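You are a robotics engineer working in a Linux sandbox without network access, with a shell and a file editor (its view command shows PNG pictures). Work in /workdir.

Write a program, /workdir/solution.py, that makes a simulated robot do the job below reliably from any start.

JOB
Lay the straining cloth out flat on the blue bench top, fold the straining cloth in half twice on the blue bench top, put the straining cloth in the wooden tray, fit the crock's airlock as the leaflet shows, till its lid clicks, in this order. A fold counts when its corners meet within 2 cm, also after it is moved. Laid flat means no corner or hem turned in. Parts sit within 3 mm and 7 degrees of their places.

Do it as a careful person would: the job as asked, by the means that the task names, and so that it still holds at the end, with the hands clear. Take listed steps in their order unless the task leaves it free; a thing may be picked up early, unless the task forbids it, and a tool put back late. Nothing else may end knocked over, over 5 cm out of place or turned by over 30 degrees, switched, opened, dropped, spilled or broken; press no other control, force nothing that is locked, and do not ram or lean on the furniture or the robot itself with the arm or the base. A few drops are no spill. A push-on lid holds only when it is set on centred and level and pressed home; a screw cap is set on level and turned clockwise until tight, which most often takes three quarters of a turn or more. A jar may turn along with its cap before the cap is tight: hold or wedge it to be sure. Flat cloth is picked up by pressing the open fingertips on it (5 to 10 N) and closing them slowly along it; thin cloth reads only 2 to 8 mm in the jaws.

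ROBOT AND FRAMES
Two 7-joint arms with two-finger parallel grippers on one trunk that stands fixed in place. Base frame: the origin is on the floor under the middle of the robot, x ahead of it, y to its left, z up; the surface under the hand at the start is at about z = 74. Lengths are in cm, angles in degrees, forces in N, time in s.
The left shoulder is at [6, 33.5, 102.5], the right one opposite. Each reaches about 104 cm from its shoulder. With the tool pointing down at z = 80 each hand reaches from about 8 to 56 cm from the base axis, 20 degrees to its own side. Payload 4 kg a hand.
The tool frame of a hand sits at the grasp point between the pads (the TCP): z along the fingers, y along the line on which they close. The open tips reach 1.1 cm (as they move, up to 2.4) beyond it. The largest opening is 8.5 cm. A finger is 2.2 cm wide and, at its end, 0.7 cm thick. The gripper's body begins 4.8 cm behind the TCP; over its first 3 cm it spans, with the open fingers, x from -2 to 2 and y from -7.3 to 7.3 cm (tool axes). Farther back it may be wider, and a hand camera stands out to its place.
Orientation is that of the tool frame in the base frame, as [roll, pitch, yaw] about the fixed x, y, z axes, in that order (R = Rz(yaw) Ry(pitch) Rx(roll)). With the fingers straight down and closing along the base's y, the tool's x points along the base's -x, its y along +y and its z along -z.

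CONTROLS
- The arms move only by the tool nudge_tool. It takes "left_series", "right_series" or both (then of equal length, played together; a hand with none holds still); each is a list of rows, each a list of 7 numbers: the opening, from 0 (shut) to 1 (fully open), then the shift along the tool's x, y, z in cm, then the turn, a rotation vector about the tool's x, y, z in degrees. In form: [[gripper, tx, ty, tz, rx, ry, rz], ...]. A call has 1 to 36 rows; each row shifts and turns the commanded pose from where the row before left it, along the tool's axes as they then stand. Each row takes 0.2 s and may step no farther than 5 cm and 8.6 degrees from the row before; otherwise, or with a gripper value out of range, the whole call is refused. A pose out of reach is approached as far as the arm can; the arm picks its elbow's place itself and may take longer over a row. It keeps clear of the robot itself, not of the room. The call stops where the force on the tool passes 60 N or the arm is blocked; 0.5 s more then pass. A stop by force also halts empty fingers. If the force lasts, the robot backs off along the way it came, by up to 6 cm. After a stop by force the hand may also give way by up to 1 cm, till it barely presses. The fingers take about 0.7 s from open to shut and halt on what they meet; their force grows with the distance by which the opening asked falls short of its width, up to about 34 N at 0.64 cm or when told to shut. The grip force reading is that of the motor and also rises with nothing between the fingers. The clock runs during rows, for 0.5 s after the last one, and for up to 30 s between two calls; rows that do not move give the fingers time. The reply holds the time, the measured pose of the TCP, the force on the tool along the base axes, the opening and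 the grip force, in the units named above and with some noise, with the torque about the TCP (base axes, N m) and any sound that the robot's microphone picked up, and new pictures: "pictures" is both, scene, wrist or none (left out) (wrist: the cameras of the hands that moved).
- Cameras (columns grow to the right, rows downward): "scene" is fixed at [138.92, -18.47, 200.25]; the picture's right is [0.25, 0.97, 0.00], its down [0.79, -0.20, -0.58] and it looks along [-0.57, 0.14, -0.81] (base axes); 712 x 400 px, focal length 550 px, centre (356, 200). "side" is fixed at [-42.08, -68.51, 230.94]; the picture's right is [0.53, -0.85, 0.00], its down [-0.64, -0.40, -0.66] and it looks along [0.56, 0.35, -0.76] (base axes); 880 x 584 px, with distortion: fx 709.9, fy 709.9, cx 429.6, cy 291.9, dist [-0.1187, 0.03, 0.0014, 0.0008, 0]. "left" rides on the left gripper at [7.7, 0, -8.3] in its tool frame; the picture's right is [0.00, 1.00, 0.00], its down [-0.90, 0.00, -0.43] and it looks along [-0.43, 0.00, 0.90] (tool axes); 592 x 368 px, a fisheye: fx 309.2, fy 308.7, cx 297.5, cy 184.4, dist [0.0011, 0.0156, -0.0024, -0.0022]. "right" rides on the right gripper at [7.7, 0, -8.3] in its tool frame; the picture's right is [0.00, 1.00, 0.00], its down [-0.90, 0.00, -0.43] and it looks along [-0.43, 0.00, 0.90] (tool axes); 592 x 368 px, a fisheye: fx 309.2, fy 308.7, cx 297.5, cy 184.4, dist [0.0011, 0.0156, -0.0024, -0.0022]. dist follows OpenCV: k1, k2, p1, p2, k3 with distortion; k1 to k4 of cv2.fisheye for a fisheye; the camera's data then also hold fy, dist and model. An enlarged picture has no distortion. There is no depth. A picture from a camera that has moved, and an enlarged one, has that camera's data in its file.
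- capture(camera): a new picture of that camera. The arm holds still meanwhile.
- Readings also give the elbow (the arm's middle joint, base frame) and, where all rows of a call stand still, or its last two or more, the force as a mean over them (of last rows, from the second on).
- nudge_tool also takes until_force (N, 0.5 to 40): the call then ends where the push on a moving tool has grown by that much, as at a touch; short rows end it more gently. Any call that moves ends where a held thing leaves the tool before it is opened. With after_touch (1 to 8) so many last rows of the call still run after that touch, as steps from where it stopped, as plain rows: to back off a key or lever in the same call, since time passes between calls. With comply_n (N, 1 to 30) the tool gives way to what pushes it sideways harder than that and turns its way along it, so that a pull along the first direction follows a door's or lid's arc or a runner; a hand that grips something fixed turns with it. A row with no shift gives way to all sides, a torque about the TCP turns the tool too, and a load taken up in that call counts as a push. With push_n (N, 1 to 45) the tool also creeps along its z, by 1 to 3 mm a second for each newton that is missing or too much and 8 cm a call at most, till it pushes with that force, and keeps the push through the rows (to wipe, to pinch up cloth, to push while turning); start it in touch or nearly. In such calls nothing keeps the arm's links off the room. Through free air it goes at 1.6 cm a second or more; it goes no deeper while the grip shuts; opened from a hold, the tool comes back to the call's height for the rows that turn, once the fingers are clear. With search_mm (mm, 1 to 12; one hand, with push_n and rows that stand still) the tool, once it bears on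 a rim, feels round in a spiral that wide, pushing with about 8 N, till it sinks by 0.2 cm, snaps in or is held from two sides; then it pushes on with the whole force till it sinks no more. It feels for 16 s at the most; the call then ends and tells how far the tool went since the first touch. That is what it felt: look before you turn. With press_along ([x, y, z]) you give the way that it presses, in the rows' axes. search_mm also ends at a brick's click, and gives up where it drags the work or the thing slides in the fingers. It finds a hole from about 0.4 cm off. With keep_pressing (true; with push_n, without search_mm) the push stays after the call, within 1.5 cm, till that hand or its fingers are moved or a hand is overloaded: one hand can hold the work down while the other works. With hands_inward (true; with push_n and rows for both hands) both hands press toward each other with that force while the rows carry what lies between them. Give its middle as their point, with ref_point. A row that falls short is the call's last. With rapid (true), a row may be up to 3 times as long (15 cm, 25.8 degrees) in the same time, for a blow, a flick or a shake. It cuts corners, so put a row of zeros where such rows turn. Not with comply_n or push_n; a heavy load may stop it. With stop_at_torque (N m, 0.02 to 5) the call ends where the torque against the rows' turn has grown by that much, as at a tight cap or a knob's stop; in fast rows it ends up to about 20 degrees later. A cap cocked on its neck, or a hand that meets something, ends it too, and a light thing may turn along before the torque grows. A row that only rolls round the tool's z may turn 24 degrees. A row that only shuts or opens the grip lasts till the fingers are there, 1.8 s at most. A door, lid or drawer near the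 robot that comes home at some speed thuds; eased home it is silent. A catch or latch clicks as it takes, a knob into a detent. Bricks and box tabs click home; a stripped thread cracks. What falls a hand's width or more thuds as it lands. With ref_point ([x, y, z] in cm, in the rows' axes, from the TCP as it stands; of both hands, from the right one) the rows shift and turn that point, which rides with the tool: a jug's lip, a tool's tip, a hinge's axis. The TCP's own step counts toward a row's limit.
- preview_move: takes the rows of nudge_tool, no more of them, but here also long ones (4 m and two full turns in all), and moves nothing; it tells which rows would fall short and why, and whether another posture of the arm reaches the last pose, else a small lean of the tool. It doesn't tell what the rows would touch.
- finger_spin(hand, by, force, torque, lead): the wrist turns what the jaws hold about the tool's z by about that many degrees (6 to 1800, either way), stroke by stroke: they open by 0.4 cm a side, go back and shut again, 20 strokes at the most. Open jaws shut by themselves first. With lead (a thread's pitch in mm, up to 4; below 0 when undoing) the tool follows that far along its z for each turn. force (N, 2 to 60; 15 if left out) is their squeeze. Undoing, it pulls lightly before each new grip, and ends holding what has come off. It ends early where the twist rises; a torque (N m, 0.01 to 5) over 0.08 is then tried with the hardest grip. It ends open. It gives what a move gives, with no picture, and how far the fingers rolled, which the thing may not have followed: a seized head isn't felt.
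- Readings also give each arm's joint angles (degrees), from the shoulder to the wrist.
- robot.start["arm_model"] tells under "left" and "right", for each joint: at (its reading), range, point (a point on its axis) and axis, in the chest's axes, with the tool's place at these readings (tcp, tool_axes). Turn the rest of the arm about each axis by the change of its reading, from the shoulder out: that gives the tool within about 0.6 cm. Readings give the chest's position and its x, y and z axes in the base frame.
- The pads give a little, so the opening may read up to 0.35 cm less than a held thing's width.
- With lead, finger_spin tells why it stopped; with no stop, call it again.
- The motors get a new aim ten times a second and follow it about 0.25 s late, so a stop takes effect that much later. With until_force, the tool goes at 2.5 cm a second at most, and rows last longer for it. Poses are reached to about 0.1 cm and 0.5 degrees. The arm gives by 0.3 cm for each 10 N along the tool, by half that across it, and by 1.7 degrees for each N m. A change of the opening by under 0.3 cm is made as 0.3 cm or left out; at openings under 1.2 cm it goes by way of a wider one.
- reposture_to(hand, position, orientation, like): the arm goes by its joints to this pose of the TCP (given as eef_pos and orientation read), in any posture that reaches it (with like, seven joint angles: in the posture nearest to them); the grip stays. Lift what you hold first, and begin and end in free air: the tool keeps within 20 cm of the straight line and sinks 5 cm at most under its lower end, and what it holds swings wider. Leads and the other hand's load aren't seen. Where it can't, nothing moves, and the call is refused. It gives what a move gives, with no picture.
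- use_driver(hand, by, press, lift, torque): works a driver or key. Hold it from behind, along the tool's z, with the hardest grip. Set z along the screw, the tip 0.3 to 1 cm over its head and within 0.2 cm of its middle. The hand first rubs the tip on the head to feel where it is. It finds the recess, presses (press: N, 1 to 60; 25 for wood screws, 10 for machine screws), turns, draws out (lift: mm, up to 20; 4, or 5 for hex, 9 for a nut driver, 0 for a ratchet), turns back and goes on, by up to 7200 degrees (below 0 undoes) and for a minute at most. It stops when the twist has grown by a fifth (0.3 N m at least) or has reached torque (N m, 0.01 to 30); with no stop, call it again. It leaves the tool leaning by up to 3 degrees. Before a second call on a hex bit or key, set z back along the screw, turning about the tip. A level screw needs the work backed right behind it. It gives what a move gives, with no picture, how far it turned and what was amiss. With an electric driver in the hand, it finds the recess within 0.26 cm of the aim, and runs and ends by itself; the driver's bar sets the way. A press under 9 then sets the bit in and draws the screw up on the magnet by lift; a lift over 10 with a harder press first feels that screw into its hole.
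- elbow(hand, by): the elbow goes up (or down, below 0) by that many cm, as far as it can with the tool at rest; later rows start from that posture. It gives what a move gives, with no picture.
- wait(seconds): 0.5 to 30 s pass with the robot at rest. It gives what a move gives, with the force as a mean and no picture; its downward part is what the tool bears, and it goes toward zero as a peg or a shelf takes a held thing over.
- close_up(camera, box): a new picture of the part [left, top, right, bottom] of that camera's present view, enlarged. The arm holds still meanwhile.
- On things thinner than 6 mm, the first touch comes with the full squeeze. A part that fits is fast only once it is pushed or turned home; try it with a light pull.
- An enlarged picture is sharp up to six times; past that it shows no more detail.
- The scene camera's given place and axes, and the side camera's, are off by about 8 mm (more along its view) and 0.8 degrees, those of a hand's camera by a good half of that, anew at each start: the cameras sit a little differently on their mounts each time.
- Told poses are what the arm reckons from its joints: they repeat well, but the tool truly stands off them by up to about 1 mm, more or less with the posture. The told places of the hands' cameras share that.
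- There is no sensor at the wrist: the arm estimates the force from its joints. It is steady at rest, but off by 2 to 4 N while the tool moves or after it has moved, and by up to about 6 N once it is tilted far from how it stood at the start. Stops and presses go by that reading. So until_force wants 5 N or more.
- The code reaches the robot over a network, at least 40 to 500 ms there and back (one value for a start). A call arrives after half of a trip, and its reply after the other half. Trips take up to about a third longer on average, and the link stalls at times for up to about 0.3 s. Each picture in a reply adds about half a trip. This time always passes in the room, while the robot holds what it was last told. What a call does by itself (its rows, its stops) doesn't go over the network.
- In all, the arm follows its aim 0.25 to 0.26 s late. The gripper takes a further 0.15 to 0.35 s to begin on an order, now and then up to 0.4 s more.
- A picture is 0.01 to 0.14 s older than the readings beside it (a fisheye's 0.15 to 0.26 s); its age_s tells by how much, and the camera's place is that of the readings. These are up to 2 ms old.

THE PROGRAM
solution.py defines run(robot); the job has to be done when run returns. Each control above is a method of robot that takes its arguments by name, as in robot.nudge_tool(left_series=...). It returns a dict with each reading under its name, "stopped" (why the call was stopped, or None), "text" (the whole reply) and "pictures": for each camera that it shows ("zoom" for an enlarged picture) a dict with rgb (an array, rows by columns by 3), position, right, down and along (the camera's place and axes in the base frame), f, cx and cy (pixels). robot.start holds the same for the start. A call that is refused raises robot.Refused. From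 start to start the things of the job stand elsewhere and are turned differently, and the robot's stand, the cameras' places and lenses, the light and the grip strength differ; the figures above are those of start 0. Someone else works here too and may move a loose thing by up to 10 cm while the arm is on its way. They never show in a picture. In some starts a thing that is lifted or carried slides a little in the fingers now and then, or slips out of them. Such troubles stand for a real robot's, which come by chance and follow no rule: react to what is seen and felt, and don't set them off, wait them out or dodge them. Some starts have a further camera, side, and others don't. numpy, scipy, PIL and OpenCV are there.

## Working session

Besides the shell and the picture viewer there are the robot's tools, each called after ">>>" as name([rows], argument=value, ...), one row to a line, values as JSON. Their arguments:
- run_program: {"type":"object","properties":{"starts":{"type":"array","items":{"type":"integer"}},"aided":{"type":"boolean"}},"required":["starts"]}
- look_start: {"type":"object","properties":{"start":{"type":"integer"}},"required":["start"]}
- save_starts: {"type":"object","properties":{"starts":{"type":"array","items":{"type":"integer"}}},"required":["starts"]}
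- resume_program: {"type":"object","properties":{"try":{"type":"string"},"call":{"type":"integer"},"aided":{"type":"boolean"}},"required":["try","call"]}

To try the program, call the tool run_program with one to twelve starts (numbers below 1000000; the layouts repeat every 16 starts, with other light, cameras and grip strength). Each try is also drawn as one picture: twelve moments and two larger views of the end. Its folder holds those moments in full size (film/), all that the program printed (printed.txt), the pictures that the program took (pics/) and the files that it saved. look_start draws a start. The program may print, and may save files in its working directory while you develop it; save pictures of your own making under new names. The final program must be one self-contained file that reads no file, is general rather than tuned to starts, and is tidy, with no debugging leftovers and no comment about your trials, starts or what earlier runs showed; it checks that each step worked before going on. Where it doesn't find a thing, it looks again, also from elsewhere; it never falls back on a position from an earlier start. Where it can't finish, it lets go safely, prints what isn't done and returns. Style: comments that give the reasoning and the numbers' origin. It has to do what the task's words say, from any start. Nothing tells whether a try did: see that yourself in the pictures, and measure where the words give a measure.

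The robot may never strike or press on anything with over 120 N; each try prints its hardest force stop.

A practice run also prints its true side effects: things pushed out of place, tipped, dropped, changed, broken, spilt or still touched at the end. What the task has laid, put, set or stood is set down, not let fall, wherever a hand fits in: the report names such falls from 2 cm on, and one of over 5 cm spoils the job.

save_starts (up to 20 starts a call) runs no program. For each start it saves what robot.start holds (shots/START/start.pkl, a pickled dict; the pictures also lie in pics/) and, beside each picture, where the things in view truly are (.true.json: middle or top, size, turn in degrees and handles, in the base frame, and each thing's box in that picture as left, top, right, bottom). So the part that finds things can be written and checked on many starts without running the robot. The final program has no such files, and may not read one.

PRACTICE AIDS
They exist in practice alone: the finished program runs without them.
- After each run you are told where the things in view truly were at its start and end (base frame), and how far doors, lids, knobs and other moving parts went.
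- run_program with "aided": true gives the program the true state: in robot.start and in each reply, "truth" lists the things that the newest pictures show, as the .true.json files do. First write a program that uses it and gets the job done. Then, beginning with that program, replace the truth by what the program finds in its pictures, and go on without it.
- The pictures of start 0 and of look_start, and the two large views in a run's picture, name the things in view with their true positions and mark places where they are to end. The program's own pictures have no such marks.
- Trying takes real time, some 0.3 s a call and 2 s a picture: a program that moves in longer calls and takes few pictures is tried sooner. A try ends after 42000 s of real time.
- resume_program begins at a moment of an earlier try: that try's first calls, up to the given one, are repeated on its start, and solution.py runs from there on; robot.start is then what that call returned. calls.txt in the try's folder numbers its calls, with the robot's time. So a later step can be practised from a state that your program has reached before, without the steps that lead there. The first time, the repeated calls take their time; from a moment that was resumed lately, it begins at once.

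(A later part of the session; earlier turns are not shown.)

```bash
cd /workdir; ls; wc -l src/*; cat mk.sh; cat src/a_geom.py src/b_arms.py
```

```text
__pycache__
chk.py
cm.py
dev
dv.py
e1.py
e2.py
ed.py
ikfit.py
kin.py
lg.sh
log.txt
mk.sh
mock.py
mock2.py
mont.py
pics
r.sh
runs
shots
show.py
sl.py
solution.py
src
src_015
src_016
st.py
start0
sum7.py
t1.py
t10.py
t11.py
t12.py
t13.py
t14.py
t2.py
t3.py
t4.py
t5.py
t6.py
t7.py
t8.py
t9.py
v
   233 src/a_geom.py
   155 src/b_arms.py
   197 src/c_see.py
   144 src/d_find.py
    44 src/e_circle.py
   117 src/f_cloth_see.py
   142 src/g_site.py
   503 src/h_cloth.py
   369 src/i_airlock.py
    46 src/j_run.py
  1950 total
#!/bin/bash
# mk.sh dev [extra.py] | final
cd /workdir
if [ "$1" = final ]; then cat src/*.py | grep -v '#DEV$' > solution.py; else cat src/*.py dev/wrap.py $2 > solution.py; fi
python3 -m py_compile solution.py && wc -l solution.py; awk 'length>120{print FILENAME": "FNR}' src/*.py
"""Lay the straining cloth flat, fold it twice, put it in the tray, then fit the crock's airlock.

Everything is found with the two hand cameras. Lengths are in cm, angles in degrees, forces in N, all in the
base frame. "Near" and "far" are as the robot sees them.
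"""
import math
from collections import namedtuple

import cv2
import numpy as np
from scipy import ndimage as ndi
from scipy.cluster.hierarchy import fcluster, linkage
from scipy.optimize import least_squares, minimize
from scipy.spatial.transform import Rotation as Rot

HANDS = ('left', 'right')
SIDE = {'left': 1, 'right': -1}
AHEAD, LEFT, UP = np.eye(3)

# From the robot's description.
TOP = 74.0                              # the bench top
OPEN = 8.5                              # largest opening
TIP = 2.4                               # shut fingertips beyond the tool point
FINGER_HALF, FINGER_THICK = 1.1, 0.7
CAMERA = np.array([7.7, 0, -8.3])       # hand camera in the tool frame
CAMERA_TILT = 25.5                      # its axis against the fingers
# From the arm model: the wrist lies 31 cm behind the tool point, and the elbow's range keeps it between 24 and
# 73.5 cm from the shoulder. A few cm are kept in hand at either end.
WRIST, NEAREST, FARTHEST = 31.0, 29.0, 69.0
UPPER_ARM, FOREARM = 42.0, 31.4


class Trouble(Exception):
    """A step did not do what it should."""


# ------------------------------------------------------------------------------------------------ geometry

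def unit(v):
    v = np.asarray(v, float)
    return v / (np.linalg.norm(v) + 1e-9)


def distance(a, b):
    return np.linalg.norm(np.asarray(a) - np.asarray(b), axis=-1)


def heading(angle):
    return np.array([math.cos(math.radians(angle)), math.sin(math.radians(angle))])


def angle_of(v):
    return math.degrees(math.atan2(v[1], v[0]))


def wrap(angle, period=360):
    return (angle + period / 2) % period - period / 2


def across(v):
    """v turned a quarter to the left."""
    return np.array([-v[1], v[0]])


def turned(axis, angle):
    return Rot.from_rotvec(unit(axis) * angle, degrees=True).as_matrix()


def spun(points, angle):
    return np.asarray(points) @ turned(UP, angle)[:2, :2].T


def angle_between(R0, R1):
    return math.degrees(Rot.from_matrix(R0.T @ R1).magnitude())


def grid(reach, step):
    """Offsets that fill a square."""
    line = np.arange(-reach, reach + step / 2, step)
    return np.stack(np.meshgrid(line, line), -1).reshape(-1, 2)


# ---------------------------------------------------------------------------------------------- hand poses

# A waypoint: tool point, tool axes, opening and least number of rows. None keeps what there is.
Way = namedtuple('Way', 'p R gap rows', defaults=(None, None, None, 1))


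def shoulder(hand):
    return np.array([6, 33.5 * SIDE[hand], 102.5])


def downward(azimuth=0.0, lean=0.0):
    """Fingers down, the camera toward the azimuth, and the fingers leaning that way too."""
    return turned(UP, azimuth) @ turned(LEFT, -lean) @ np.diag([1.0, -1, -1])


def sideways(hand, dip, roll=0.0, toe=0.0):
    """Fingers toward the other hand, dip below level and toe toward the far side.

    At roll 0 the pads face up and down and the camera is on the far side; rolling to -180 takes it round
    underneath, the way that the edge of a cloth turns as it is folded away from the robot.
    """
    s = SIDE[hand]
    return turned(UP, s * toe) @ turned(AHEAD, s * (dip - 90)) @ downward(-s * roll)


def swing_and_roll(hand, R):
    """R as a swing of the fingers from straight down and a roll about them, which follows the last joint."""
    axis = np.cross(-UP, R[:, 2])
    swing = unit(axis) * math.degrees(math.atan2(np.linalg.norm(axis), -R[2, 2]))
    azimuth = angle_of(Rot.from_rotvec(-swing, degrees=True).apply(R[:, 0]))
    return np.r_[swing, wrap(-SIDE[hand] * azimuth + 22) - 22]


def from_swing_and_roll(hand, turn):
    return Rot.from_rotvec(turn[:3], degrees=True).as_matrix() @ downward(-SIDE[hand] * turn[3])


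def tip_length(gap):
    """The fingers move on a linkage: 2.4 cm beyond the tool point when shut, 1.1 when open."""
    return np.interp(gap, [0, 2.6, 4.24, 6.45, OPEN], [TIP, 2.38, 2.22, 1.79, 1.09])


def tip_at(tip, R, gap=None, rows=1):
    """The waypoint at which the fingers, when shut, end at tip."""
    return Way(np.asarray(tip, float) - TIP * R[:, 2], R, gap, rows)


def above(xy, height, R, gap=0.0):
    """The waypoint with the middle of the fingertips over xy and their lowest edge so high over the bench."""
    lowest = FINGER_HALF * abs(R[2, 0]) + (gap / 2 + FINGER_THICK) * abs(R[2, 1])
    return Way(np.r_[xy, TOP + height + lowest] - tip_length(gap) * R[:, 2], R, gap)


def touching(xy, height, R, gap=0.0):
    """As above, but with that end of leaning fingertips over xy which touches first."""
    return above(xy + R[:2, 0] * FINGER_HALF * np.clip(R[2, 0] / 0.1, -1, 1), height, R, gap)


def arm_at(hand, way):
    """From the shoulder to the wrist, and how far the upper arm leans from upright with the elbow at its highest."""
    reach = way.p - WRIST * way.R[:, 2] - shoulder(hand)
    span = np.linalg.norm(reach)
    return reach, math.acos(reach[2] / span) - math.acos(min(1, (UPPER_ARM ** 2 + span ** 2 - FOREARM ** 2)
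                                                             / (2 * UPPER_ARM * span)))


def elbow_at(hand, way):
    """From the shoulder to the elbow at its highest, and from there to the wrist."""
    reach, lean = arm_at(hand, way)
    upper = UPPER_ARM * (unit(reach * (1, 1, 0)) * math.sin(lean) + UP * math.cos(lean))
    return upper, reach - upper


def strain(hand, way):
    """By about how many cm the arm would have to stretch or fold too far, or bring the wrist in too near.

    The upper arm has to lean forward by 8 degrees: where it stands upright, the shoulder's joints line up and swing.
    """
    reach, lean = arm_at(hand, way)
    span = np.linalg.norm(reach)
    return max(0.0, span - FARTHEST, NEAREST - span, (math.radians(8) - lean) * UPPER_ARM)


def wrist_at(hand, way):
    """How far the wrist is bent and rolled. Its limits are 117 and 175 degrees."""
    x, y, z = unit(elbow_at(hand, way)[1]) @ way.R
    return math.degrees(math.acos(z)), abs(angle_of((x, y)))


def cramp(hand, way):
    """By how many degrees the wrist comes too near to its limits, or to being straight, where it flips."""
    bend, roll = wrist_at(hand, way)
    return max(0, bend - 100, 18 - bend) + max(0, roll - 140) * min(1, bend / 40)


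def dipped(hand, pose, dip):
    """pose(dip), or with the fingers as much steeper as the wrist needs."""
    return min((pose(dip + more) for more in range(0, 31, 3)), key=lambda way: max(110, wrist_at(hand, way)[0]))


def eased(hand, way):
    """The waypoint, moved level toward the shoulder or away from it as far as the arm needs."""
    inward = unit((shoulder(hand) - way.p + WRIST * way.R[:, 2]) * (1, 1, 0))
    return min((way._replace(p=way.p + inward * k) for k in sorted(range(-10, 25), key=abs)),
               key=lambda each: strain(hand, each))


def within_reach(hand, tip, R, toward=None):
    """R, with the fingers leaned away from the shoulder, or in a given direction, as little as reaches tip."""
    axis = np.cross(np.asarray(tip) - shoulder(hand) if toward is None else toward, UP)
    for lean in range(0, 57, 2):
        leaned = turned(axis, lean) @ R
        if distance(tip - (TIP + WRIST) * leaned[:, 2], shoulder(hand)) < FARTHEST:
            break
    return leaned


def hand_balls(way):
    """Centres and radii of balls that cover fingers, linkage, body, wrist and cameras."""
    gap = way.gap or 0.0
    tip = tip_length(gap)
    finger = [(gap / 2 + 0.3, tip - 0.8, 1.1), (gap / 2 + 0.6, tip - 2.5, 1.3), (gap / 2 + 1.3, tip - 4.5, 1.7),
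              (3.6 + gap * 0.2, -5.0, 2.0), (3.6 + gap * 0.2, -7.0, 2.1)]
    balls = np.array([(0, s * y, z, r) for s in (1, -1) for y, z, r in finger]
                     + [(0, 0, -9, 4.0), (0, 0, -13, 4.5), (0, 0, -18, 4.7), (0, 0, -24, 4.7), (0, 0, -30, 5.0),
                        (8.2, 0, -9.0, 2.6), (5.5, 2.5, -15.5, 2.6), (5.5, -2.5, -15.5, 2.6)])
    return way.p + balls[:, :3] @ way.R.T, balls[:, 3]


def clearance(way, posts):
    """Least gap between a hand and upright cylinders (x, y, radius, top)."""
    centres, radii = hand_balls(way)
    least = 99.0
    for x, y, radius, top in posts:
        beside, over = distance(centres[:, :2], (x, y)) - radius, centres[:, 2] - top
        gaps = np.where((beside > 0) & (over > 0), np.hypot(beside, over), np.maximum(beside, over))
        least = min(least, (gaps - radii).min())
    return least


def arm_balls(hand, way):
    """Those of the hand, and more along the arm: 5 cm, and the 1.5 cm by which the robot keeps clear of itself."""
    (centres, radii), (upper, fore), steps = hand_balls(way), elbow_at(hand, way), np.linspace(0.2, 1, 6)[:, None]
    return np.r_[centres, shoulder(hand) + np.r_[upper * steps, upper + fore * steps[:-1]]], np.r_[radii, [6.5] * 11]


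def arms_apart(left, right):
    """Least gap between the arms, each given by its balls."""
    return (distance(left[0][:, None], right[0][None]) - left[1][:, None] - right[1][None]).min()


# -------------------------------------------------------------------------------------------------- motion

class Arms:
    """Turns waypoints in the base frame into the rows of nudge_tool, and keeps track of what was commanded."""

    # Above the crock and out of the other hand's way.
    REST = {hand: Way(np.array([49.0, 31 * SIDE[hand], 102]), downward(), OPEN) for hand in HANDS}

    def __init__(self, robot):
        self.robot, self.last = robot, robot.start
        self.opening = {hand: min(OPEN, self.gap(hand)) for hand in HANDS}
        self.p, self.R, self.turn = {}, {}, {}
        for hand in HANDS:
            self.aim_from(hand, *self.pose(hand)[:2], roll=self.joints(hand)[6])

    def pose(self, hand):
        R = Rot.from_euler('xyz', self.last[hand + '_orientation'], degrees=True).as_matrix()
        return Way(np.array(self.last[hand + '_eef_pos'], float), R, self.gap(hand))

    def joints(self, hand):
        return np.array(self.last[hand + '_joint angles'], float)

    def gap(self, hand):
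        return self.last[hand + '_finger_gap']

    def tip(self, hand):
        return self.p[hand] + TIP * self.R[hand][:, 2]

    def aim_from(self, hand, p, R, roll=None):
        """Take p and R as the commanded pose, with the roll that is nearest to the one so far."""
        turn = swing_and_roll(hand, R)
        roll = self.turn[hand][3] if roll is None else roll
        turn[3] = roll + wrap(turn[3] - roll)
        self.p[hand], self.R[hand], self.turn[hand] = p, R, turn

    def shifted(self, hand, by, gap=None, rows=1):
        return Way(self.p[hand] + by, None, gap, rows)

    def raised(self, hand, z):
        rise = z - self.p[hand][2]
        return Way(eased(hand, Way(self.p[hand] + rise * UP, self.R[hand])).p) if rise > 0 else None

    def rows_to(self, ways, step):
        """Rows that take each hand straight to its waypoint, all hands arriving together."""
        ends, count = {}, 1
        for hand, way in ways.items():
            p = self.p[hand] if way.p is None else way.p
            turn = self.turn[hand] if way.R is None else swing_and_roll(hand, way.R)
            tenths = [from_swing_and_roll(hand, each) for each in np.linspace(self.turn[hand], turn, 11)]
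            angle = 10 * max(map(angle_between, tenths, tenths[1:]))        # a row may turn 8.6 degrees
            count = max(count, way.rows, math.ceil(distance(p, self.p[hand]) / step), math.ceil(angle / 8.3))
            ends[hand] = (p, turn)
        rows = {hand: [] for hand in ways}
        for hand, (p, turn) in ends.items():
            if ways[hand].gap is not None:
                self.opening[hand] = float(np.clip(ways[hand].gap, 0, OPEN))
            for each in np.linspace(self.turn[hand], turn, count + 1)[1:]:
                R = from_swing_and_roll(hand, each)
                rotation = Rot.from_matrix(self.R[hand].T @ R).as_rotvec(degrees=True)
                row = np.r_[self.opening[hand] / OPEN, self.R[hand].T @ (p - self.p[hand]) / count, rotation]
                rows[hand].append(row.tolist())
                self.R[hand] = R
            self.p[hand], self.turn[hand] = p, turn
        return rows

    def play(self, plan, step=4.8, **options):
        """Play a list of waypoints for each hand. Returns why the move ended early, if it did."""
        rows = {hand: [] for hand in plan}
        for ways in zip(*plan.values()):
            if any(ways):
                for hand, more in self.rows_to({hand: way or Way() for hand, way in zip(plan, ways)}, step).items():
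                    rows[hand] += more
        count = len(next(iter(rows.values())))
        if not count:
            return None
        size = math.ceil(count / math.ceil(count / 36))
        for first in range(0, count, size):
            series = {hand + '_series': rows[hand][first:first + size] for hand in plan}
            self.last = self.robot.nudge_tool(**series, **options)
            stopped = self.last['stopped'] or ('out of reach' if 'out of reach' in self.last['text'] else None)
            if stopped:
                break
        if stopped or 'push_n' in options:
            for hand in plan:
                p, R = self.pose(hand)[:2]
                # Along the tool the arm gives 0.3 cm for 10 N, and the pads a little more.
                give = 0.04 * (R[:, 2] @ self.last[hand + '_contact_force']) if 'push_n' in options else 0.0
                steady = angle_between(R, self.R[hand]) < 3
                self.aim_from(hand, p - give * R[:, 2], self.R[hand] if steady else R,
                              roll=None if steady else self.joints(hand)[6] - 40)
        return stopped

    def go(self, plan, step=4.8, within=0.6):
        """A move through free air, checked against the readings and corrected."""
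        stopped = self.play(plan, step)
        aims = {hand: Way(self.p[hand], self.R[hand]) for hand in plan}
        for attempt in range(4):
            if stopped:
                raise Trouble('a move was stopped: ' + stopped[:80])
            errors = {hand: max(distance(self.pose(hand).p, aim.p),
                                angle_between(self.pose(hand).R, aim.R) * within / 1.5)
                      for hand, aim in aims.items()}
            off = [hand for hand in plan if errors[hand] > within]
            if not off:
                return
            if attempt == 3 or attempt and max(errors.values()) > 3:
                break
            if attempt:                                 # the first time, the arm may just be late
                for hand in off:
                    self.aim_from(hand, *self.pose(hand)[:2])
            stopped = self.play({hand: [aims[hand]] for hand in off}, min(step, 3))
        for hand in off:
            self.aim_from(hand, *self.pose(hand)[:2])
        if max(errors.values()) > 1.5:
            raise Trouble('the %s hand did not get where it should' % off[0])

    def lift_elbow(self, hand, beyond):
        """Elbows drift down and out, toward the wall, as the hands turn. The third joint tells how far."""
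        if abs(self.joints(hand)[2]) > beyond:
            try:
                self.last = self.robot.elbow(hand=hand, by=30)
            except self.robot.Refused:
                pass

    def flipped(self, hand):
        """Whether shoulder or wrist have gone over into a posture with less room."""
        q = self.joints(hand)
        return q[1] < 0 or q[5] < 0 or abs(q[2]) > 70

    def rest(self, hands=HANDS):
        """Up and back to the resting place, with the elbow up and the wrist bent down."""
        def way_home(hand):                             # a flipped arm would swing its elbow out on the way
            return [self.raised(hand, 98), None if self.flipped(hand) else self.REST[hand]]

        if self.play({hand: way_home(hand) for hand in hands}):
            for hand in hands:
                self.play({hand: way_home(hand)})
        for hand in hands:
            rest = self.REST[hand]
            if self.flipped(hand) or distance(self.pose(hand).p, rest.p) > 3:
                orientation = Rot.from_matrix(rest.R).as_euler('xyz', degrees=True).tolist()
                self.last = self.robot.reposture_to(hand=hand, position=rest.p.tolist(), orientation=orientation,
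                                                    like=[0, 20, 0, 85, 0, 75, 0])
                self.aim_from(hand, *self.pose(hand)[:2], roll=0)
            self.lift_elbow(hand, 35)

    def squeeze(self, hands):
        """On thin cloth the fingers often halt with a weak grip; easing them and shutting again gives the full one."""
        for _ in range(3):
            weak = [hand for hand in hands if self.last[hand + '_gripper_force'] < 18]
            if weak:
                self.play({hand: [Way(gap=max(0.33, self.gap(hand) + 0.08), rows=3), Way(gap=0, rows=3)]
                           for hand in weak})
```

```bash
cd /workdir; cat src/h_cloth.py
```

```text
# -------------------------------------------------------------------------------------- handling the cloth

# A pinch from above crumples what it takes, so it serves only to open the heap. For the rest the cloth is slid
# over the bench's edge and taken by its faces, the fingers pointing along that edge.
PINCH = 5.0                             # opening that gathers enough cloth to hold
OVERHANG = 2.0                          # most of a finger's width; more than that droops and gets creased
BEFORE_EDGE = FINGER_HALF + 0.3         # from the bench's edge to the middle of the fingers
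BITE = 2.5                              # how far the fingertips reach in from the cloth's side
LOW_DIP, HIGH_DIP = 22, 58              # of the fingers: beside the bench, and with the hand's body over it
TOE = 7                                 # keeps the hand's body clear of the bench's edge
LAYER = 0.2                             # the cloth's thickness
ROLLED = -162                           # the held edge turned over, as far as the last joint allows

Pinch = namedtuple('Pinch', 'cost xy azimuth way inward')


def face_approach(hand, xy):
    """From above to beside the cloth. Tipping over far from the body leads the wrist round its limits."""
    x, y = xy
    s = SIDE[hand]
    return [dipped(hand, lambda dip: tip_at(tip, sideways(hand, dip, 0, toe), 6.5), dip) for tip, dip, toe in (
        ((58, y + 14 * s, 99), 48, 0), ((55, y + 4 * s, 96), 27, 0), ((max(46, x + 6), y + 4 * s, 93), LOW_DIP, 0),
        ((x - 1.3, y + 3 * s, TOP + 8), LOW_DIP, -4), ((x - 1.3, y + 3 * s, TOP + 3), LOW_DIP, 2),
        ((x - 1, y + 3 * s, TOP - 0.4), LOW_DIP, TOE))]


def face_closing(hand, xy):
    """In over the corner and shut. The hand gives way meanwhile, so the lower fingertip rises straight up."""
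    R, dip = sideways(hand, LOW_DIP, 0, TOE), math.radians(LOW_DIP)
    gaps = [6.5, 5.2, 4.0, 2.9, 1.8, 0.9, 0]

    def place(gap):
        inward = gap / 2 * math.sin(dip) + (TIP - tip_length(gap)) * math.cos(dip)
        return np.r_[xy + inward * unit(R[:2, 2]), TOP + 0.2 - 0.09 * gap]

    # The fingers follow an order about a row later than the arm.
    return ([tip_at(place(6.5), R, 6.5, 4)] + [tip_at(place(was), R, gap) for was, gap in zip(gaps, gaps[1:] + [0])]
            + [Way(rows=2)])


def face_hold(hand, xy, height, dip, roll, toe=0):
    tip = np.r_[xy, TOP + height]
    return dipped(hand, lambda dip: above(xy, height, within_reach(hand, tip, sideways(hand, dip, roll, toe), AHEAD)),
                  dip)


def face_release(hand, way):
    """Open with the lower finger staying where it is, and draw that finger out from under the cloth."""
    opened, out = way.p + way.R[:, 1] * np.sign(way.R[2, 1]), LEFT * SIDE[hand]
    return [Way(opened + out * aside + UP * up, way.R, 2.0, rows)
            for aside, up, rows in ((0, 0, 3), (0, 0, 2), (2.5, 0.9, 4), (3.2, 4, 1))]


def smoothing(hand, way, layers):
    """A corner that was held keeps a curl. Shut fingers stroke it outward, just clear of the flat cloth."""
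    outward = np.array([1, SIDE[hand]])
    corner = (way.p + TIP * way.R[:, 2])[:2] + outward * (OVERHANG - BEFORE_EDGE, BITE)
    return [touching(corner - outward * inside, layers * LAYER + height, way.R)._replace(rows=rows)
            for inside, height, rows in ((3, 3.5, 3), (3, 0.5, 2), (1.5, 0.25, 2), (0, 0.15, 3), (-0.5, 3, 1))]


def fold_ways(hand, start, end, layers=1):
    """An arch a little inside the half circle, so the cloth is never taut; the hand rolls over with the edge."""
    arch = [(-0.96, 0.22), (-0.7, 0.56), (-0.35, 0.82), (0, 0.93), (0.35, 0.82), (0.7, 0.52), (0.92, 0.25), (1, 0.1)]
    ways = [face_hold(hand, start + (end - start) * (1 + along) / 2, height * distance(start, end) / 2,
                      np.interp(k, [0.4, 0.9], [LOW_DIP, HIGH_DIP]), max(ROLLED, -198 * k), TOE * (1 - 2 * k))
            for k, (along, height) in zip(np.arange(1, 9) / 8, arch)]
    return ways + [above(end, 0.3 + layers * LAYER, ways[-1].R)]


def draw_places(depth=LENGTH):
    """Drawing the cloth up over the bench's edge strokes it out. x from that edge and height of the grips, in two
    stages: hanging free and lowered in front of the bench, then drawn in until the tail lies 1 cm inside the edge.
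    """
    return [(-3.2, 39), (-3.2, 14)], [(3, 4.5), (20, 4), (depth - 0.2, 4), (depth + 0.8, 2.5), (depth + 0.8, 0.4)]


def pinch_choices(hand, cloth, target, closing, posts, turn=0.0):
    """Ways to pinch as near to target as both fingers land on cloth, if possible along closing; best first.

    turn is how far the cloth will be turned afterward.
    """
    spots, choices = target + grid(7, 0.35), []
    for azimuth in range(-90, 91, 15):
        wide, along = heading(azimuth), heading(azimuth + 90)
        feet = np.array([s * (PINCH / 2 + 0.6) * along + k * wide for s in (1, 0, -1) for k in (-0.7, 0.7)])
        off = distance(spots, target) + 20 * (1 - cloth.plan.at(cloth.mask, spots[:, None] + feet).min(1))
        xy = spots[off.argmin()]
        for lean in (-15, 0, 15, 25, 35, 45):
            way = touching(xy, 0, downward(azimuth, lean), PINCH)
            cost = (off.min() + 2.5 * abs(wide @ closing) + 0.02 * abs(lean - 10) + 0.004 * abs(azimuth + turn)
                    + 3 * strain(hand, way) + 2 * max(0, 1.5 - clearance(way, posts)))
            choices.append(Pinch(cost, xy, azimuth, way, along * np.sign(along @ (cloth.centre - xy))))
    return sorted(choices, key=lambda choice: choice.cost)[:30]


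def pinch_pair(cloth, targets, posts):
    """Cost and pinches of the best way to take hold at two targets, each a place and a direction of closing."""
    turn = wrap(90 - angle_of(targets[0][0] - targets[1][0]))
    lefts, rights = (pinch_choices(hand, cloth, *target, posts, turn) for hand, target in zip(HANDS, targets))
    best = (np.inf, None)
    for left in lefts:
        for right in rights:
            if left.cost + right.cost < best[0]:
                room = hands_apart(left.way, right.way)
                cost = left.cost + right.cost + 2 * max(0, 4 - room)
                if room > 1.5 and cost < best[0]:
                    best = (cost, {'left': left, 'right': right})
    return best


class ClothWork:
    """Laying flat, folding and putting away, all done in one lane of the bench."""

    def __init__(self, site):
        self.site, self.arms, self.edge = site, site.arms, site.bench.edge
        self.lane = None
        self.choose_lane(LENGTH, WIDTH)

    def choose_lane(self, depth, width):
        """y of the lane: as far left, for the left arm's reach, as leaves that hand room by the small things."""
        middle, posts = (self.site.bench.left + self.site.bench.right) / 2, posts_of(self.site.things)

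        def room(lane):
            start = np.array([self.edge - BEFORE_EDGE, lane + width / 2 - BITE + 1])
            draw = [face_hold('left', start + (depth + 2.2 - x, 0), 0.4, HIGH_DIP, ROLLED, -TOE)
                    for x in (0, 3.5, 9, 15, 21, 27)]
            ways = (face_approach('left', start) + fold_ways('left', start, start + (depth - 1.2, 0)) + draw
                    + face_release('left', draw[0]) + face_release('left', draw[1]))
            return min(1.5, min(clearance(way, posts) for way in ways))

        # Farther right, the other hand would meet the tray at the far end of a cloth that lies lengthwise.
        self.lane = max(middle - np.arange(13, 21 if depth == LENGTH else 24), key=room)

    def both(self, ways, hands=HANDS):
        return {hand: ways(hand) for hand in hands}

    def down(self, hands):
        return unit(np.mean([-self.arms.R[hand][2] for hand in hands], 0)).tolist()

    def holders(self):
        return [hand for hand in HANDS if self.arms.opening[hand] == 0 and self.arms.gap(hand) > 0.05]

    def check_hold(self):
        if len(self.holders()) < 2:
            raise Trouble('a hand does not hold the cloth')

    def width(self):
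        return distance(self.arms.tip('left'), self.arms.tip('right'))

    # ---- sliding

    def slide(self, spots, pivot, target, turn):
        """Press the cloth with shut fingers at two spots, and move it so that pivot goes to target."""
        arms = self.arms

        def pose(hand, k, height, dip):
            xy = pivot + (target - pivot) * k + spun(spots[hand] - pivot, turn * k)
            R = turned(UP, turn * (k - 0.5)) @ sideways(hand, dip)
            return touching(xy, height, within_reach(hand, np.r_[xy, TOP + height], R))

        dip = max((80, 70, 60), key=lambda dip: min(6, hands_apart(*(pose(hand, 1, 0, dip) for hand in HANDS))))
        arms.go(self.both(lambda hand: [arms.raised(hand, 95)] + [pose(hand, 0, z, dip) for z in (20, 3)]))
        arms.play(self.both(lambda hand: [pose(hand, 0, 0.7, dip)]), 1.1)
        steps = np.linspace(0, 1, int(abs(turn) / 5) + 2)[1:]
        # The force reading is off by up to 4 N, and with less than 3 N the fingers slip on the cloth.
        stopped = arms.play(self.both(lambda hand: [Way(rows=8)] + [pose(hand, k, 0.7, dip) for k in steps] + [Way()]),
                            1.5, push_n=8, press_along=self.down(HANDS))
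        apart = unit(arms.p['left'] - arms.p['right'])
        arms.play(self.both(lambda hand: [arms.shifted(hand, 1.5 * UP),
                                          arms.shifted(hand, 6 * UP + 2 * SIDE[hand] * apart)]))
        self.site.cloth_y += target[1] - pivot[1]
        peek('slid')  #DEV
        if stopped:
            raise Trouble('sliding the cloth was stopped')

    def quarter_turn(self, outline):
        """Turn the folded cloth to the left. Each hand presses near the side that goes ahead, so nothing buckles."""
        middle, (depth, width) = outline.corners.mean(0), outline.size
        self.choose_lane(width, depth)
        spots = self.both(lambda hand: middle + SIDE[hand] * spun((5 - depth / 2, width / 2 - 5), outline.angle))
        self.slide(spots, middle, np.array([self.edge + 3 + width / 2, self.lane]), 90 - outline.angle)
        return self.see(outline.size[::-1])

    def slide_to_edge(self, outline):
        """Make the near side overhang, each hand leading with the side that goes ahead."""
        near, angle = outline.corners[:2].mean(0), angle_of(outline.corners[0] - outline.corners[1]) - 90
        target = np.array([self.edge - OVERHANG, np.clip(near[1], self.lane - 2, self.lane)])
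        spots = {}
        for hand, corner, gap in zip(HANDS, outline.corners, outline.gaps[::-1]):
            along = 6.5 if corner[0] > target[0] - 0.9 else max(6.5, outline.size[0] - gap - 6.5)
            spots[hand] = corner + spun((along, -4.5 * SIDE[hand]), angle)
        self.slide(spots, near, target, -angle)

    def see(self, size):
        """The outline of the cloth, which has to be a rectangle of this size."""
        cloth = self.site.see_cloth()
        outline = cloth.outline([size])
        note(cloth, outline)  #DEV
        if outline.spill > 3 or outline.gaps[2:].max() > 3:
            raise Trouble('the cloth has lost its shape')
        return outline

    def see_again(self, earlier, flat):
        """What overhangs droops out of sight, so a flat cloth's near corners are reckoned from its far ones."""
        if not flat:
            cloth = self.site.see_cloth()
            note(cloth, cloth.outline([earlier.size]))  #DEV
            return cloth.outline([earlier.size])
        outline = self.see(earlier.size)
        outline.corners[:2, 0] = outline.corners[:1:-1, 0] - sides_of(earlier)[::-2] * heading(outline.angle)[0]
        return outline

    def at_edge(self, outline, flat=True):
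        """Slide the cloth until it is seen to overhang as it should. Returns the outline there."""
        self.choose_lane(*outline.size)
        for _ in range(5):
            x, y = outline.corners[:2].T
            if abs(self.edge - OVERHANG - x).max() < (0.7 if flat else 1) and -4 < y.mean() - self.lane < 2:
                return outline
            self.slide_to_edge(outline)
            outline = self.see_again(outline, flat)
        raise Trouble("the cloth would not slide to the bench's edge")

    # ---- taking hold and letting go

    def take_corners(self, outline, flat=True):
        """Take the near corners by their faces. Returns the outline at that time and where the fingertips are."""
        arms = self.arms
        for _ in range(3):
            outline = self.at_edge(outline, flat)
            tips = {hand: np.array([self.edge - BEFORE_EDGE, corner[1] - BITE * SIDE[hand]])
                    for hand, corner in zip(HANDS, outline.corners)}
            approach = self.both(lambda hand: face_approach(hand, tips[hand]))
            arms.go(self.both(lambda hand: [arms.raised(hand, 98), approach[hand][0]]), 4.8, 1.5)
            # The left arm reaches across. With its elbow low, fingers and forearm would line up and the wrist flip.
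            arms.lift_elbow('right', 25)
            arms.lift_elbow('left', 8)
            arms.go(self.both(lambda hand: approach[hand][1:4]), 4.5, 1)
            arms.lift_elbow('left', 8)
            arms.go(self.both(lambda hand: approach[hand][4:]), 4.5, 0.35)
            stopped = arms.play(self.both(lambda hand: face_closing(hand, tips[hand])), 1.5)
            if not stopped:
                arms.squeeze(HANDS)
            peek('faced')  #DEV
            if not stopped and len(self.holders()) == 2:
                return outline, tips
            print('The fingers missed a corner.')
            arms.play(self.both(lambda hand: [Way(gap=6.5)] + approach[hand][::-1]), 3)
            outline = self.see_again(outline, flat)
        raise Trouble('the corners could not be taken')

    def let_go_of_faces(self, layers=None):
        """If told how many layers lie there, smooth the corners too."""
        arms = self.arms
        held = self.both(lambda hand: Way(arms.p[hand], arms.R[hand]))
        peek('down')  #DEV
        arms.play(self.both(lambda hand: face_release(hand, held[hand])))
        peek('free')  #DEV
        if layers:
            arms.play(self.both(lambda hand: smoothing(hand, held[hand], layers)))
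        self.site.cloth_y = (arms.tip('left')[1] + arms.tip('right')[1]) / 2

        def clear(hand):
            tip = arms.tip(hand) + 10 * UP + 2 * SIDE[hand] * LEFT
            return [eased(hand, tip_at(tip, within_reach(hand, tip, held[hand].R)))]

        arms.play(self.both(clear))
        arms.rest()

    def pinch(self, pinches):
        """Press with 7 N and shut slowly, the inner finger staying put, so that only the rim is drawn in."""
        arms = self.arms

        def pose(hand, height, attempt=0):
            return touching(pinches[hand].xy + 0.7 * attempt * pinches[hand].inward, height, pinches[hand].way.R, PINCH)

        def high(hand):
            xy = pinches[hand].xy
            return above(xy, 22, within_reach(hand, np.r_[xy, TOP + 22], pinches[hand].way.R), PINCH)

        def stroke(hand):
            inward, fingers = np.r_[pinches[hand].inward, 0], arms.R[hand][:, 2]
            return [Way(rows=4)] + [
                arms.shifted(hand, inward * (PINCH - gap) / 2 - fingers * (tip_length(gap) - tip_length(PINCH)), gap)
                for gap in np.linspace(PINCH, 0, 9)[1:]] + [Way(rows=2)]

        empty = list(pinches)
        arms.go(self.both(lambda hand: [arms.raised(hand, 98), high(hand), pose(hand, 10)], empty))
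        for attempt in range(3):
            arms.play(self.both(lambda hand: [pose(hand, 2.5, attempt)], empty), 3)
            arms.play(self.both(lambda hand: [pose(hand, 0.45, attempt)], empty), 1.1)
            arms.play(self.both(stroke, empty), push_n=7 + attempt, press_along=self.down(empty))
            arms.play(self.both(lambda hand: [arms.shifted(hand, 0.25 * UP)], empty))
            arms.squeeze(empty)
            empty = [hand for hand in empty if arms.gap(hand) < 0.18]       # two layers read 0.24 or more
            if not empty:
                return
            arms.play(self.both(lambda hand: [Way(gap=3), arms.shifted(hand, 2 * UP, PINCH)], empty))
        self.let_go(pinches)
        raise Trouble('the pinch took no cloth')

    def let_go(self, hands):
        """Open outward, so that the inner finger doesn't push the cloth, and rise."""
        arms = self.arms
        arms.play(self.both(lambda hand: [arms.shifted(hand, 1.7 * SIDE[hand] * LEFT + z * UP, 3.4, rows)
                                          for z, rows in ((0, 3), (0, 1), (2, 2), (6, 1))], hands))

    def carried(self, hand, x, height, width, azimuth=0.0):
        xy = np.array([self.edge + x, self.lane + SIDE[hand] * width / 2])
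        R = sideways(hand, 80, -SIDE[hand] * azimuth)
        return above(xy, height, within_reach(hand, np.r_[xy, TOP + height], R))

    def lay_down(self):
        """Lift whatever is held clear, and lay it down along the lane. This also gives a heap a new shape."""
        arms, hands = self.arms, self.holders()
        idle = [hand for hand in HANDS if hand not in hands]
        if idle:
            arms.play(self.both(lambda hand: [Way(gap=3.4), arms.shifted(hand, 4 * SIDE[hand] * LEFT + 3 * UP)], idle))
            arms.rest(idle)
        if hands:
            width = min(self.width(), 24) if len(hands) == 2 else 8
            x = min(14, np.mean([arms.tip(hand)[0] for hand in hands]) - self.edge)
            for stage in ([(x, 46)], [(14, 46), (22, 20), (32, 3)]):
                arms.play(self.both(lambda hand: [self.carried(hand, *place, width) for place in stage], hands), 3)
            self.let_go(hands)
            self.site.cloth_y = self.lane
            arms.rest()

    # ---- laying flat

    def pinch_pass(self, pinches):
        """Pinch with both hands, stretch the cloth between them and draw it over the edge."""
        arms = self.arms
        self.choose_lane(LENGTH, WIDTH)
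        self.pinch(pinches)
        left, right = (pinches[hand].xy for hand in HANDS)
        width, x = np.clip(self.width(), 13, 24), (left[0] + right[0]) / 2 - self.edge
        turn = wrap(90 - angle_of(left - right))

        def pose(hand, x, height):
            untwisted = pinches[hand].azimuth + turn        # more than a quarter turn from there rolls the side in
            return self.carried(hand, x, height, width, np.clip(0, untwisted - 90, untwisted + 90))

        arms.go(self.both(lambda hand: [arms.shifted(hand, 5 * UP), pose(hand, x / 2 + 5, 24), pose(hand, 10, 39)]),
                4, 0.8)
        self.check_hold()
        apart = LEFT * (33 - width) / 2
        arms.play(self.both(lambda hand: [arms.shifted(hand, SIDE[hand] * apart)]), 0.5, until_force=6)
        width = self.width() - 0.8
        arms.squeeze(HANDS)
        self.check_hold()
        peek('taut')  #DEV
        for stage, step in zip(draw_places(), (3.5, 2.5)):
            arms.go(self.both(lambda hand: [pose(hand, *place) for place in stage]), step, 1)
            self.check_hold()
        self.let_go(HANDS)
        self.site.cloth_y = self.lane

    def face_pass(self, outline):
        """Take the near corners by their faces and draw the cloth over the edge."""
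        arms = self.arms
        tips = self.take_corners(outline, flat=False)[1]
        half, (hang, draw) = (tips['left'][1] - tips['right'][1]) / 2, draw_places(outline.size[0])

        def pose(hand, x, height, dip, roll):
            y = np.interp(height, [22, 39], [self.lane, max(self.lane, -20)])   # high up, the right wrist needs that
            return face_hold(hand, np.array([self.edge + x, y + half * SIDE[hand]]), height, dip, roll, -TOE)

        for ways, step in ((lambda hand: [pose(hand, 0, 8, LOW_DIP, -40), pose(hand, 2, 22, 26, -90)], 2.5),
                           (lambda hand: [pose(hand, *place, 30, -90) for place in hang], 3.5),
                           (lambda hand: [pose(hand, *place, HIGH_DIP, ROLLED) for place in draw], 2.5)):
            arms.go(self.both(ways), step, 1)
            self.check_hold()
        self.let_go_of_faces(layers=1)

    def reshuffle(self, cloth):
        """Lift the cloth by the point that sticks out most, which is likely to be a corner."""
        target = cloth.rim[distance(cloth.rim, cloth.centre).argmax()]
        best = self.both(lambda hand: pinch_choices(hand, cloth, target, unit(target - cloth.centre),
                                                    self.site.posts())[0])
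        hand = min(HANDS, key=lambda hand: best[hand].cost)
        self.arms.rest()
        self.pinch({hand: best[hand]})
        self.arms.play({hand: [self.arms.shifted(hand, 5 * UP)]})
        self.lay_down()

    def pinch_best_side(self, cloth, outline, tried):
        """A pass by the two neighbouring corners that lie best, so that a side that is turned in hangs free."""
        posts, options = self.site.posts(), []
        if outline is None:                             # too crumpled to show its shape, but stripes mark the hems
            ends = cloth.hem_ends()
            if ends:
                options.append((*pinch_pair(cloth, [(end, across(run)) for end, run in ends], posts), 'hem'))
        else:
            # The far corners were held last, and a pinch leaves even a true corner 3 cm or more short.
            doubts = np.r_[outline.gaps[:2], 1 + np.maximum(0, outline.gaps[2:] - 3) / 2]
            for side, corners in {'near': [0, 1], 'right': [1, 2], 'left': [3, 0], 'far': [3, 2]}.items():
                cost, pinches = pinch_pair(cloth, [(outline.tips[k], unit(outline.corners[k] - cloth.centre))
                                                   for k in corners], posts)
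                cost = doubts[corners].sum() + cost / 3 + 3 * tried.count(side) + 2 * (side == 'far')
                options.append((cost, pinches, side))
        print('SIDES', [(side, round(float(cost), 1)) for cost, _, side in options])  #DEV
        _, pinches, side = min(options, key=lambda option: option[0], default=(0, None, None))
        tried.append(side)
        if pinches:
            self.pinch_pass(pinches)
        else:
            self.reshuffle(cloth)

    def lay_flat(self):
        """Returns the outline once all four corners show and every side has its length."""
        best, tried = 0, []                             # the moves since the cloth last got more open
        for _ in range(16):
            cloth = self.site.see_cloth()
            outline = cloth.outline(WHOLE) if cloth.open >= 0.45 else None
            note(cloth, outline)  #DEV
            # Clean corners read within 0.5 cm of the rectangle's, turned ones 1.3 or more. Between lie those
            # that keep a curl, and these have to do once further passes haven't taken it out.
            allowed = min(1.2, 0.8 + 0.2 * tried.count('faces'))
            if outline and outline.spill < 2 and max(*outline.gaps, *np.tile(outline.size[::-1], 2)
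                                                     - sides_of(outline) - 0.4) <= allowed:
                return outline
            if cloth.open > best + 0.03:
                best, tried = cloth.open, []
            try:
                if len(tried) > 4:
                    best = 0
                    self.reshuffle(cloth)
                elif outline and outline.gaps[:2].max() <= 2 and cloth.open > 0.58 and tried[-3:] != ['faces'] * 3:
                    tried.append('faces')
                    self.face_pass(outline)
                else:
                    self.pinch_best_side(cloth, outline, tried)
            except Trouble as trouble:
                print('Laying the cloth flat:', trouble)
                self.lay_down()
        raise Trouble('the cloth would not lie flat')

    # ---- folding and putting away

    def fold(self, outline, layers):
        """Fold the near side of so many layers onto the far one. Returns the new outline."""
        outline, tips = self.take_corners(outline)
        ends = {}
        for hand, near, far in zip(HANDS, outline.corners[:2], outline.corners[:1:-1]):
            along, aside = spun(tips[hand] - near, -outline.angle)
            ends[hand] = far + spun((-along, aside), outline.angle)
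        for part, step in ((slice(4), 2.5), (slice(4, None), 2)):
            self.arms.go(self.both(lambda hand: fold_ways(hand, tips[hand], ends[hand], layers)[part]), step, 0.5)
            self.check_hold()
        self.let_go_of_faces(2 * layers)
        folded = self.see(outline.size * (0.5, 1))
        # Corners that miss each other by d make the whole wider by d, or deeper by half of it. The bend takes 1 cm.
        misses = sides_of(folded) * (1, 2, 1, 2) + (0, 1, 0, 1) - sides_of(outline)
        print('MISSES', misses)  #DEV
        if misses.max() > 2.2:
            raise Trouble('the corners of the fold do not meet')
        return folded

    def fold_twice(self, outline):
        return self.fold(self.quarter_turn(self.fold(outline, 1)), 2)

    def put_in_tray(self, packet):
        """Fetch the tray behind the packet, lift that by its fold and lay it in, far side first."""
        site, arms = self.site, self.arms
        depth = packet.size[0]
        packet = self.at_edge(packet)
        site.move_tray((self.edge - OVERHANG + depth + 3 + TRAY_SIDE / 2, self.lane + 2), 0)
        tips = self.take_corners(packet)[1]
        tray, half = site.tray, (tips['left'][1] - tips['right'][1]) / 2
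        length = depth - (OVERHANG - BEFORE_EDGE)       # from the grips to the far side

        def over_tray(hand, x, height, dip, roll):
            xy = tray.centre + spun((x, half * SIDE[hand]), tray.angle)
            return face_hold(hand, xy, TRAY_FLOOR - TOP + height, dip, roll)

        first = depth / 2 + 0.9                         # the far side is dragged back by the 0.9 cm
        lay = [(first - (length + 0.9) * k, (length + 1) * (1 - k) + math.sin(math.pi * k) + 0.7 * k,
                np.interp(k, [0.2, 0.9], [30, 62]), -70 * (1 - k)) for k in np.linspace(0, 1, 6)]
        arms.go(self.both(lambda hand: [face_hold(hand, tips[hand] + (1, 0), 6, LOW_DIP, -30, TOE),
                                        face_hold(hand, tips[hand] + (6, 0), length + 6, 30, -70)]), 2, 1)
        self.check_hold()
        arms.go(self.both(lambda hand: [over_tray(hand, first, length + 6, 30, -70), Way(rows=3)]), 2, 1)
        self.check_hold()
        peek('over')  #DEV
        arms.go(self.both(lambda hand: [over_tray(hand, *place) for place in lay]), 1.5, 1)
        self.let_go_of_faces()
        self.check_in_tray(packet.size)

    def check_in_tray(self, size):
        self.site.see_tray()
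        tray = self.site.tray
        picture = self.site.eyes.enlarged('right', np.r_[tray.centre, TRAY_FLOOR], 16)
        plan = Plan(picture, tray.centre, 16, TRAY_FLOOR + 0.6)
        mask = cloth_mask(plan, abs(spun(plan.points - tray.centre, -tray.angle)).max(2) < TRAY_SIDE / 2)
        cloth = None if mask is None else Cloth(plan, mask)
        outline = cloth and cloth.outline([size])
        note(cloth, outline)  #DEV
        if not outline or outline.spill > 2.5 or outline.gaps.max() > 2.5:
            raise Trouble('the cloth does not lie folded in the tray')
```

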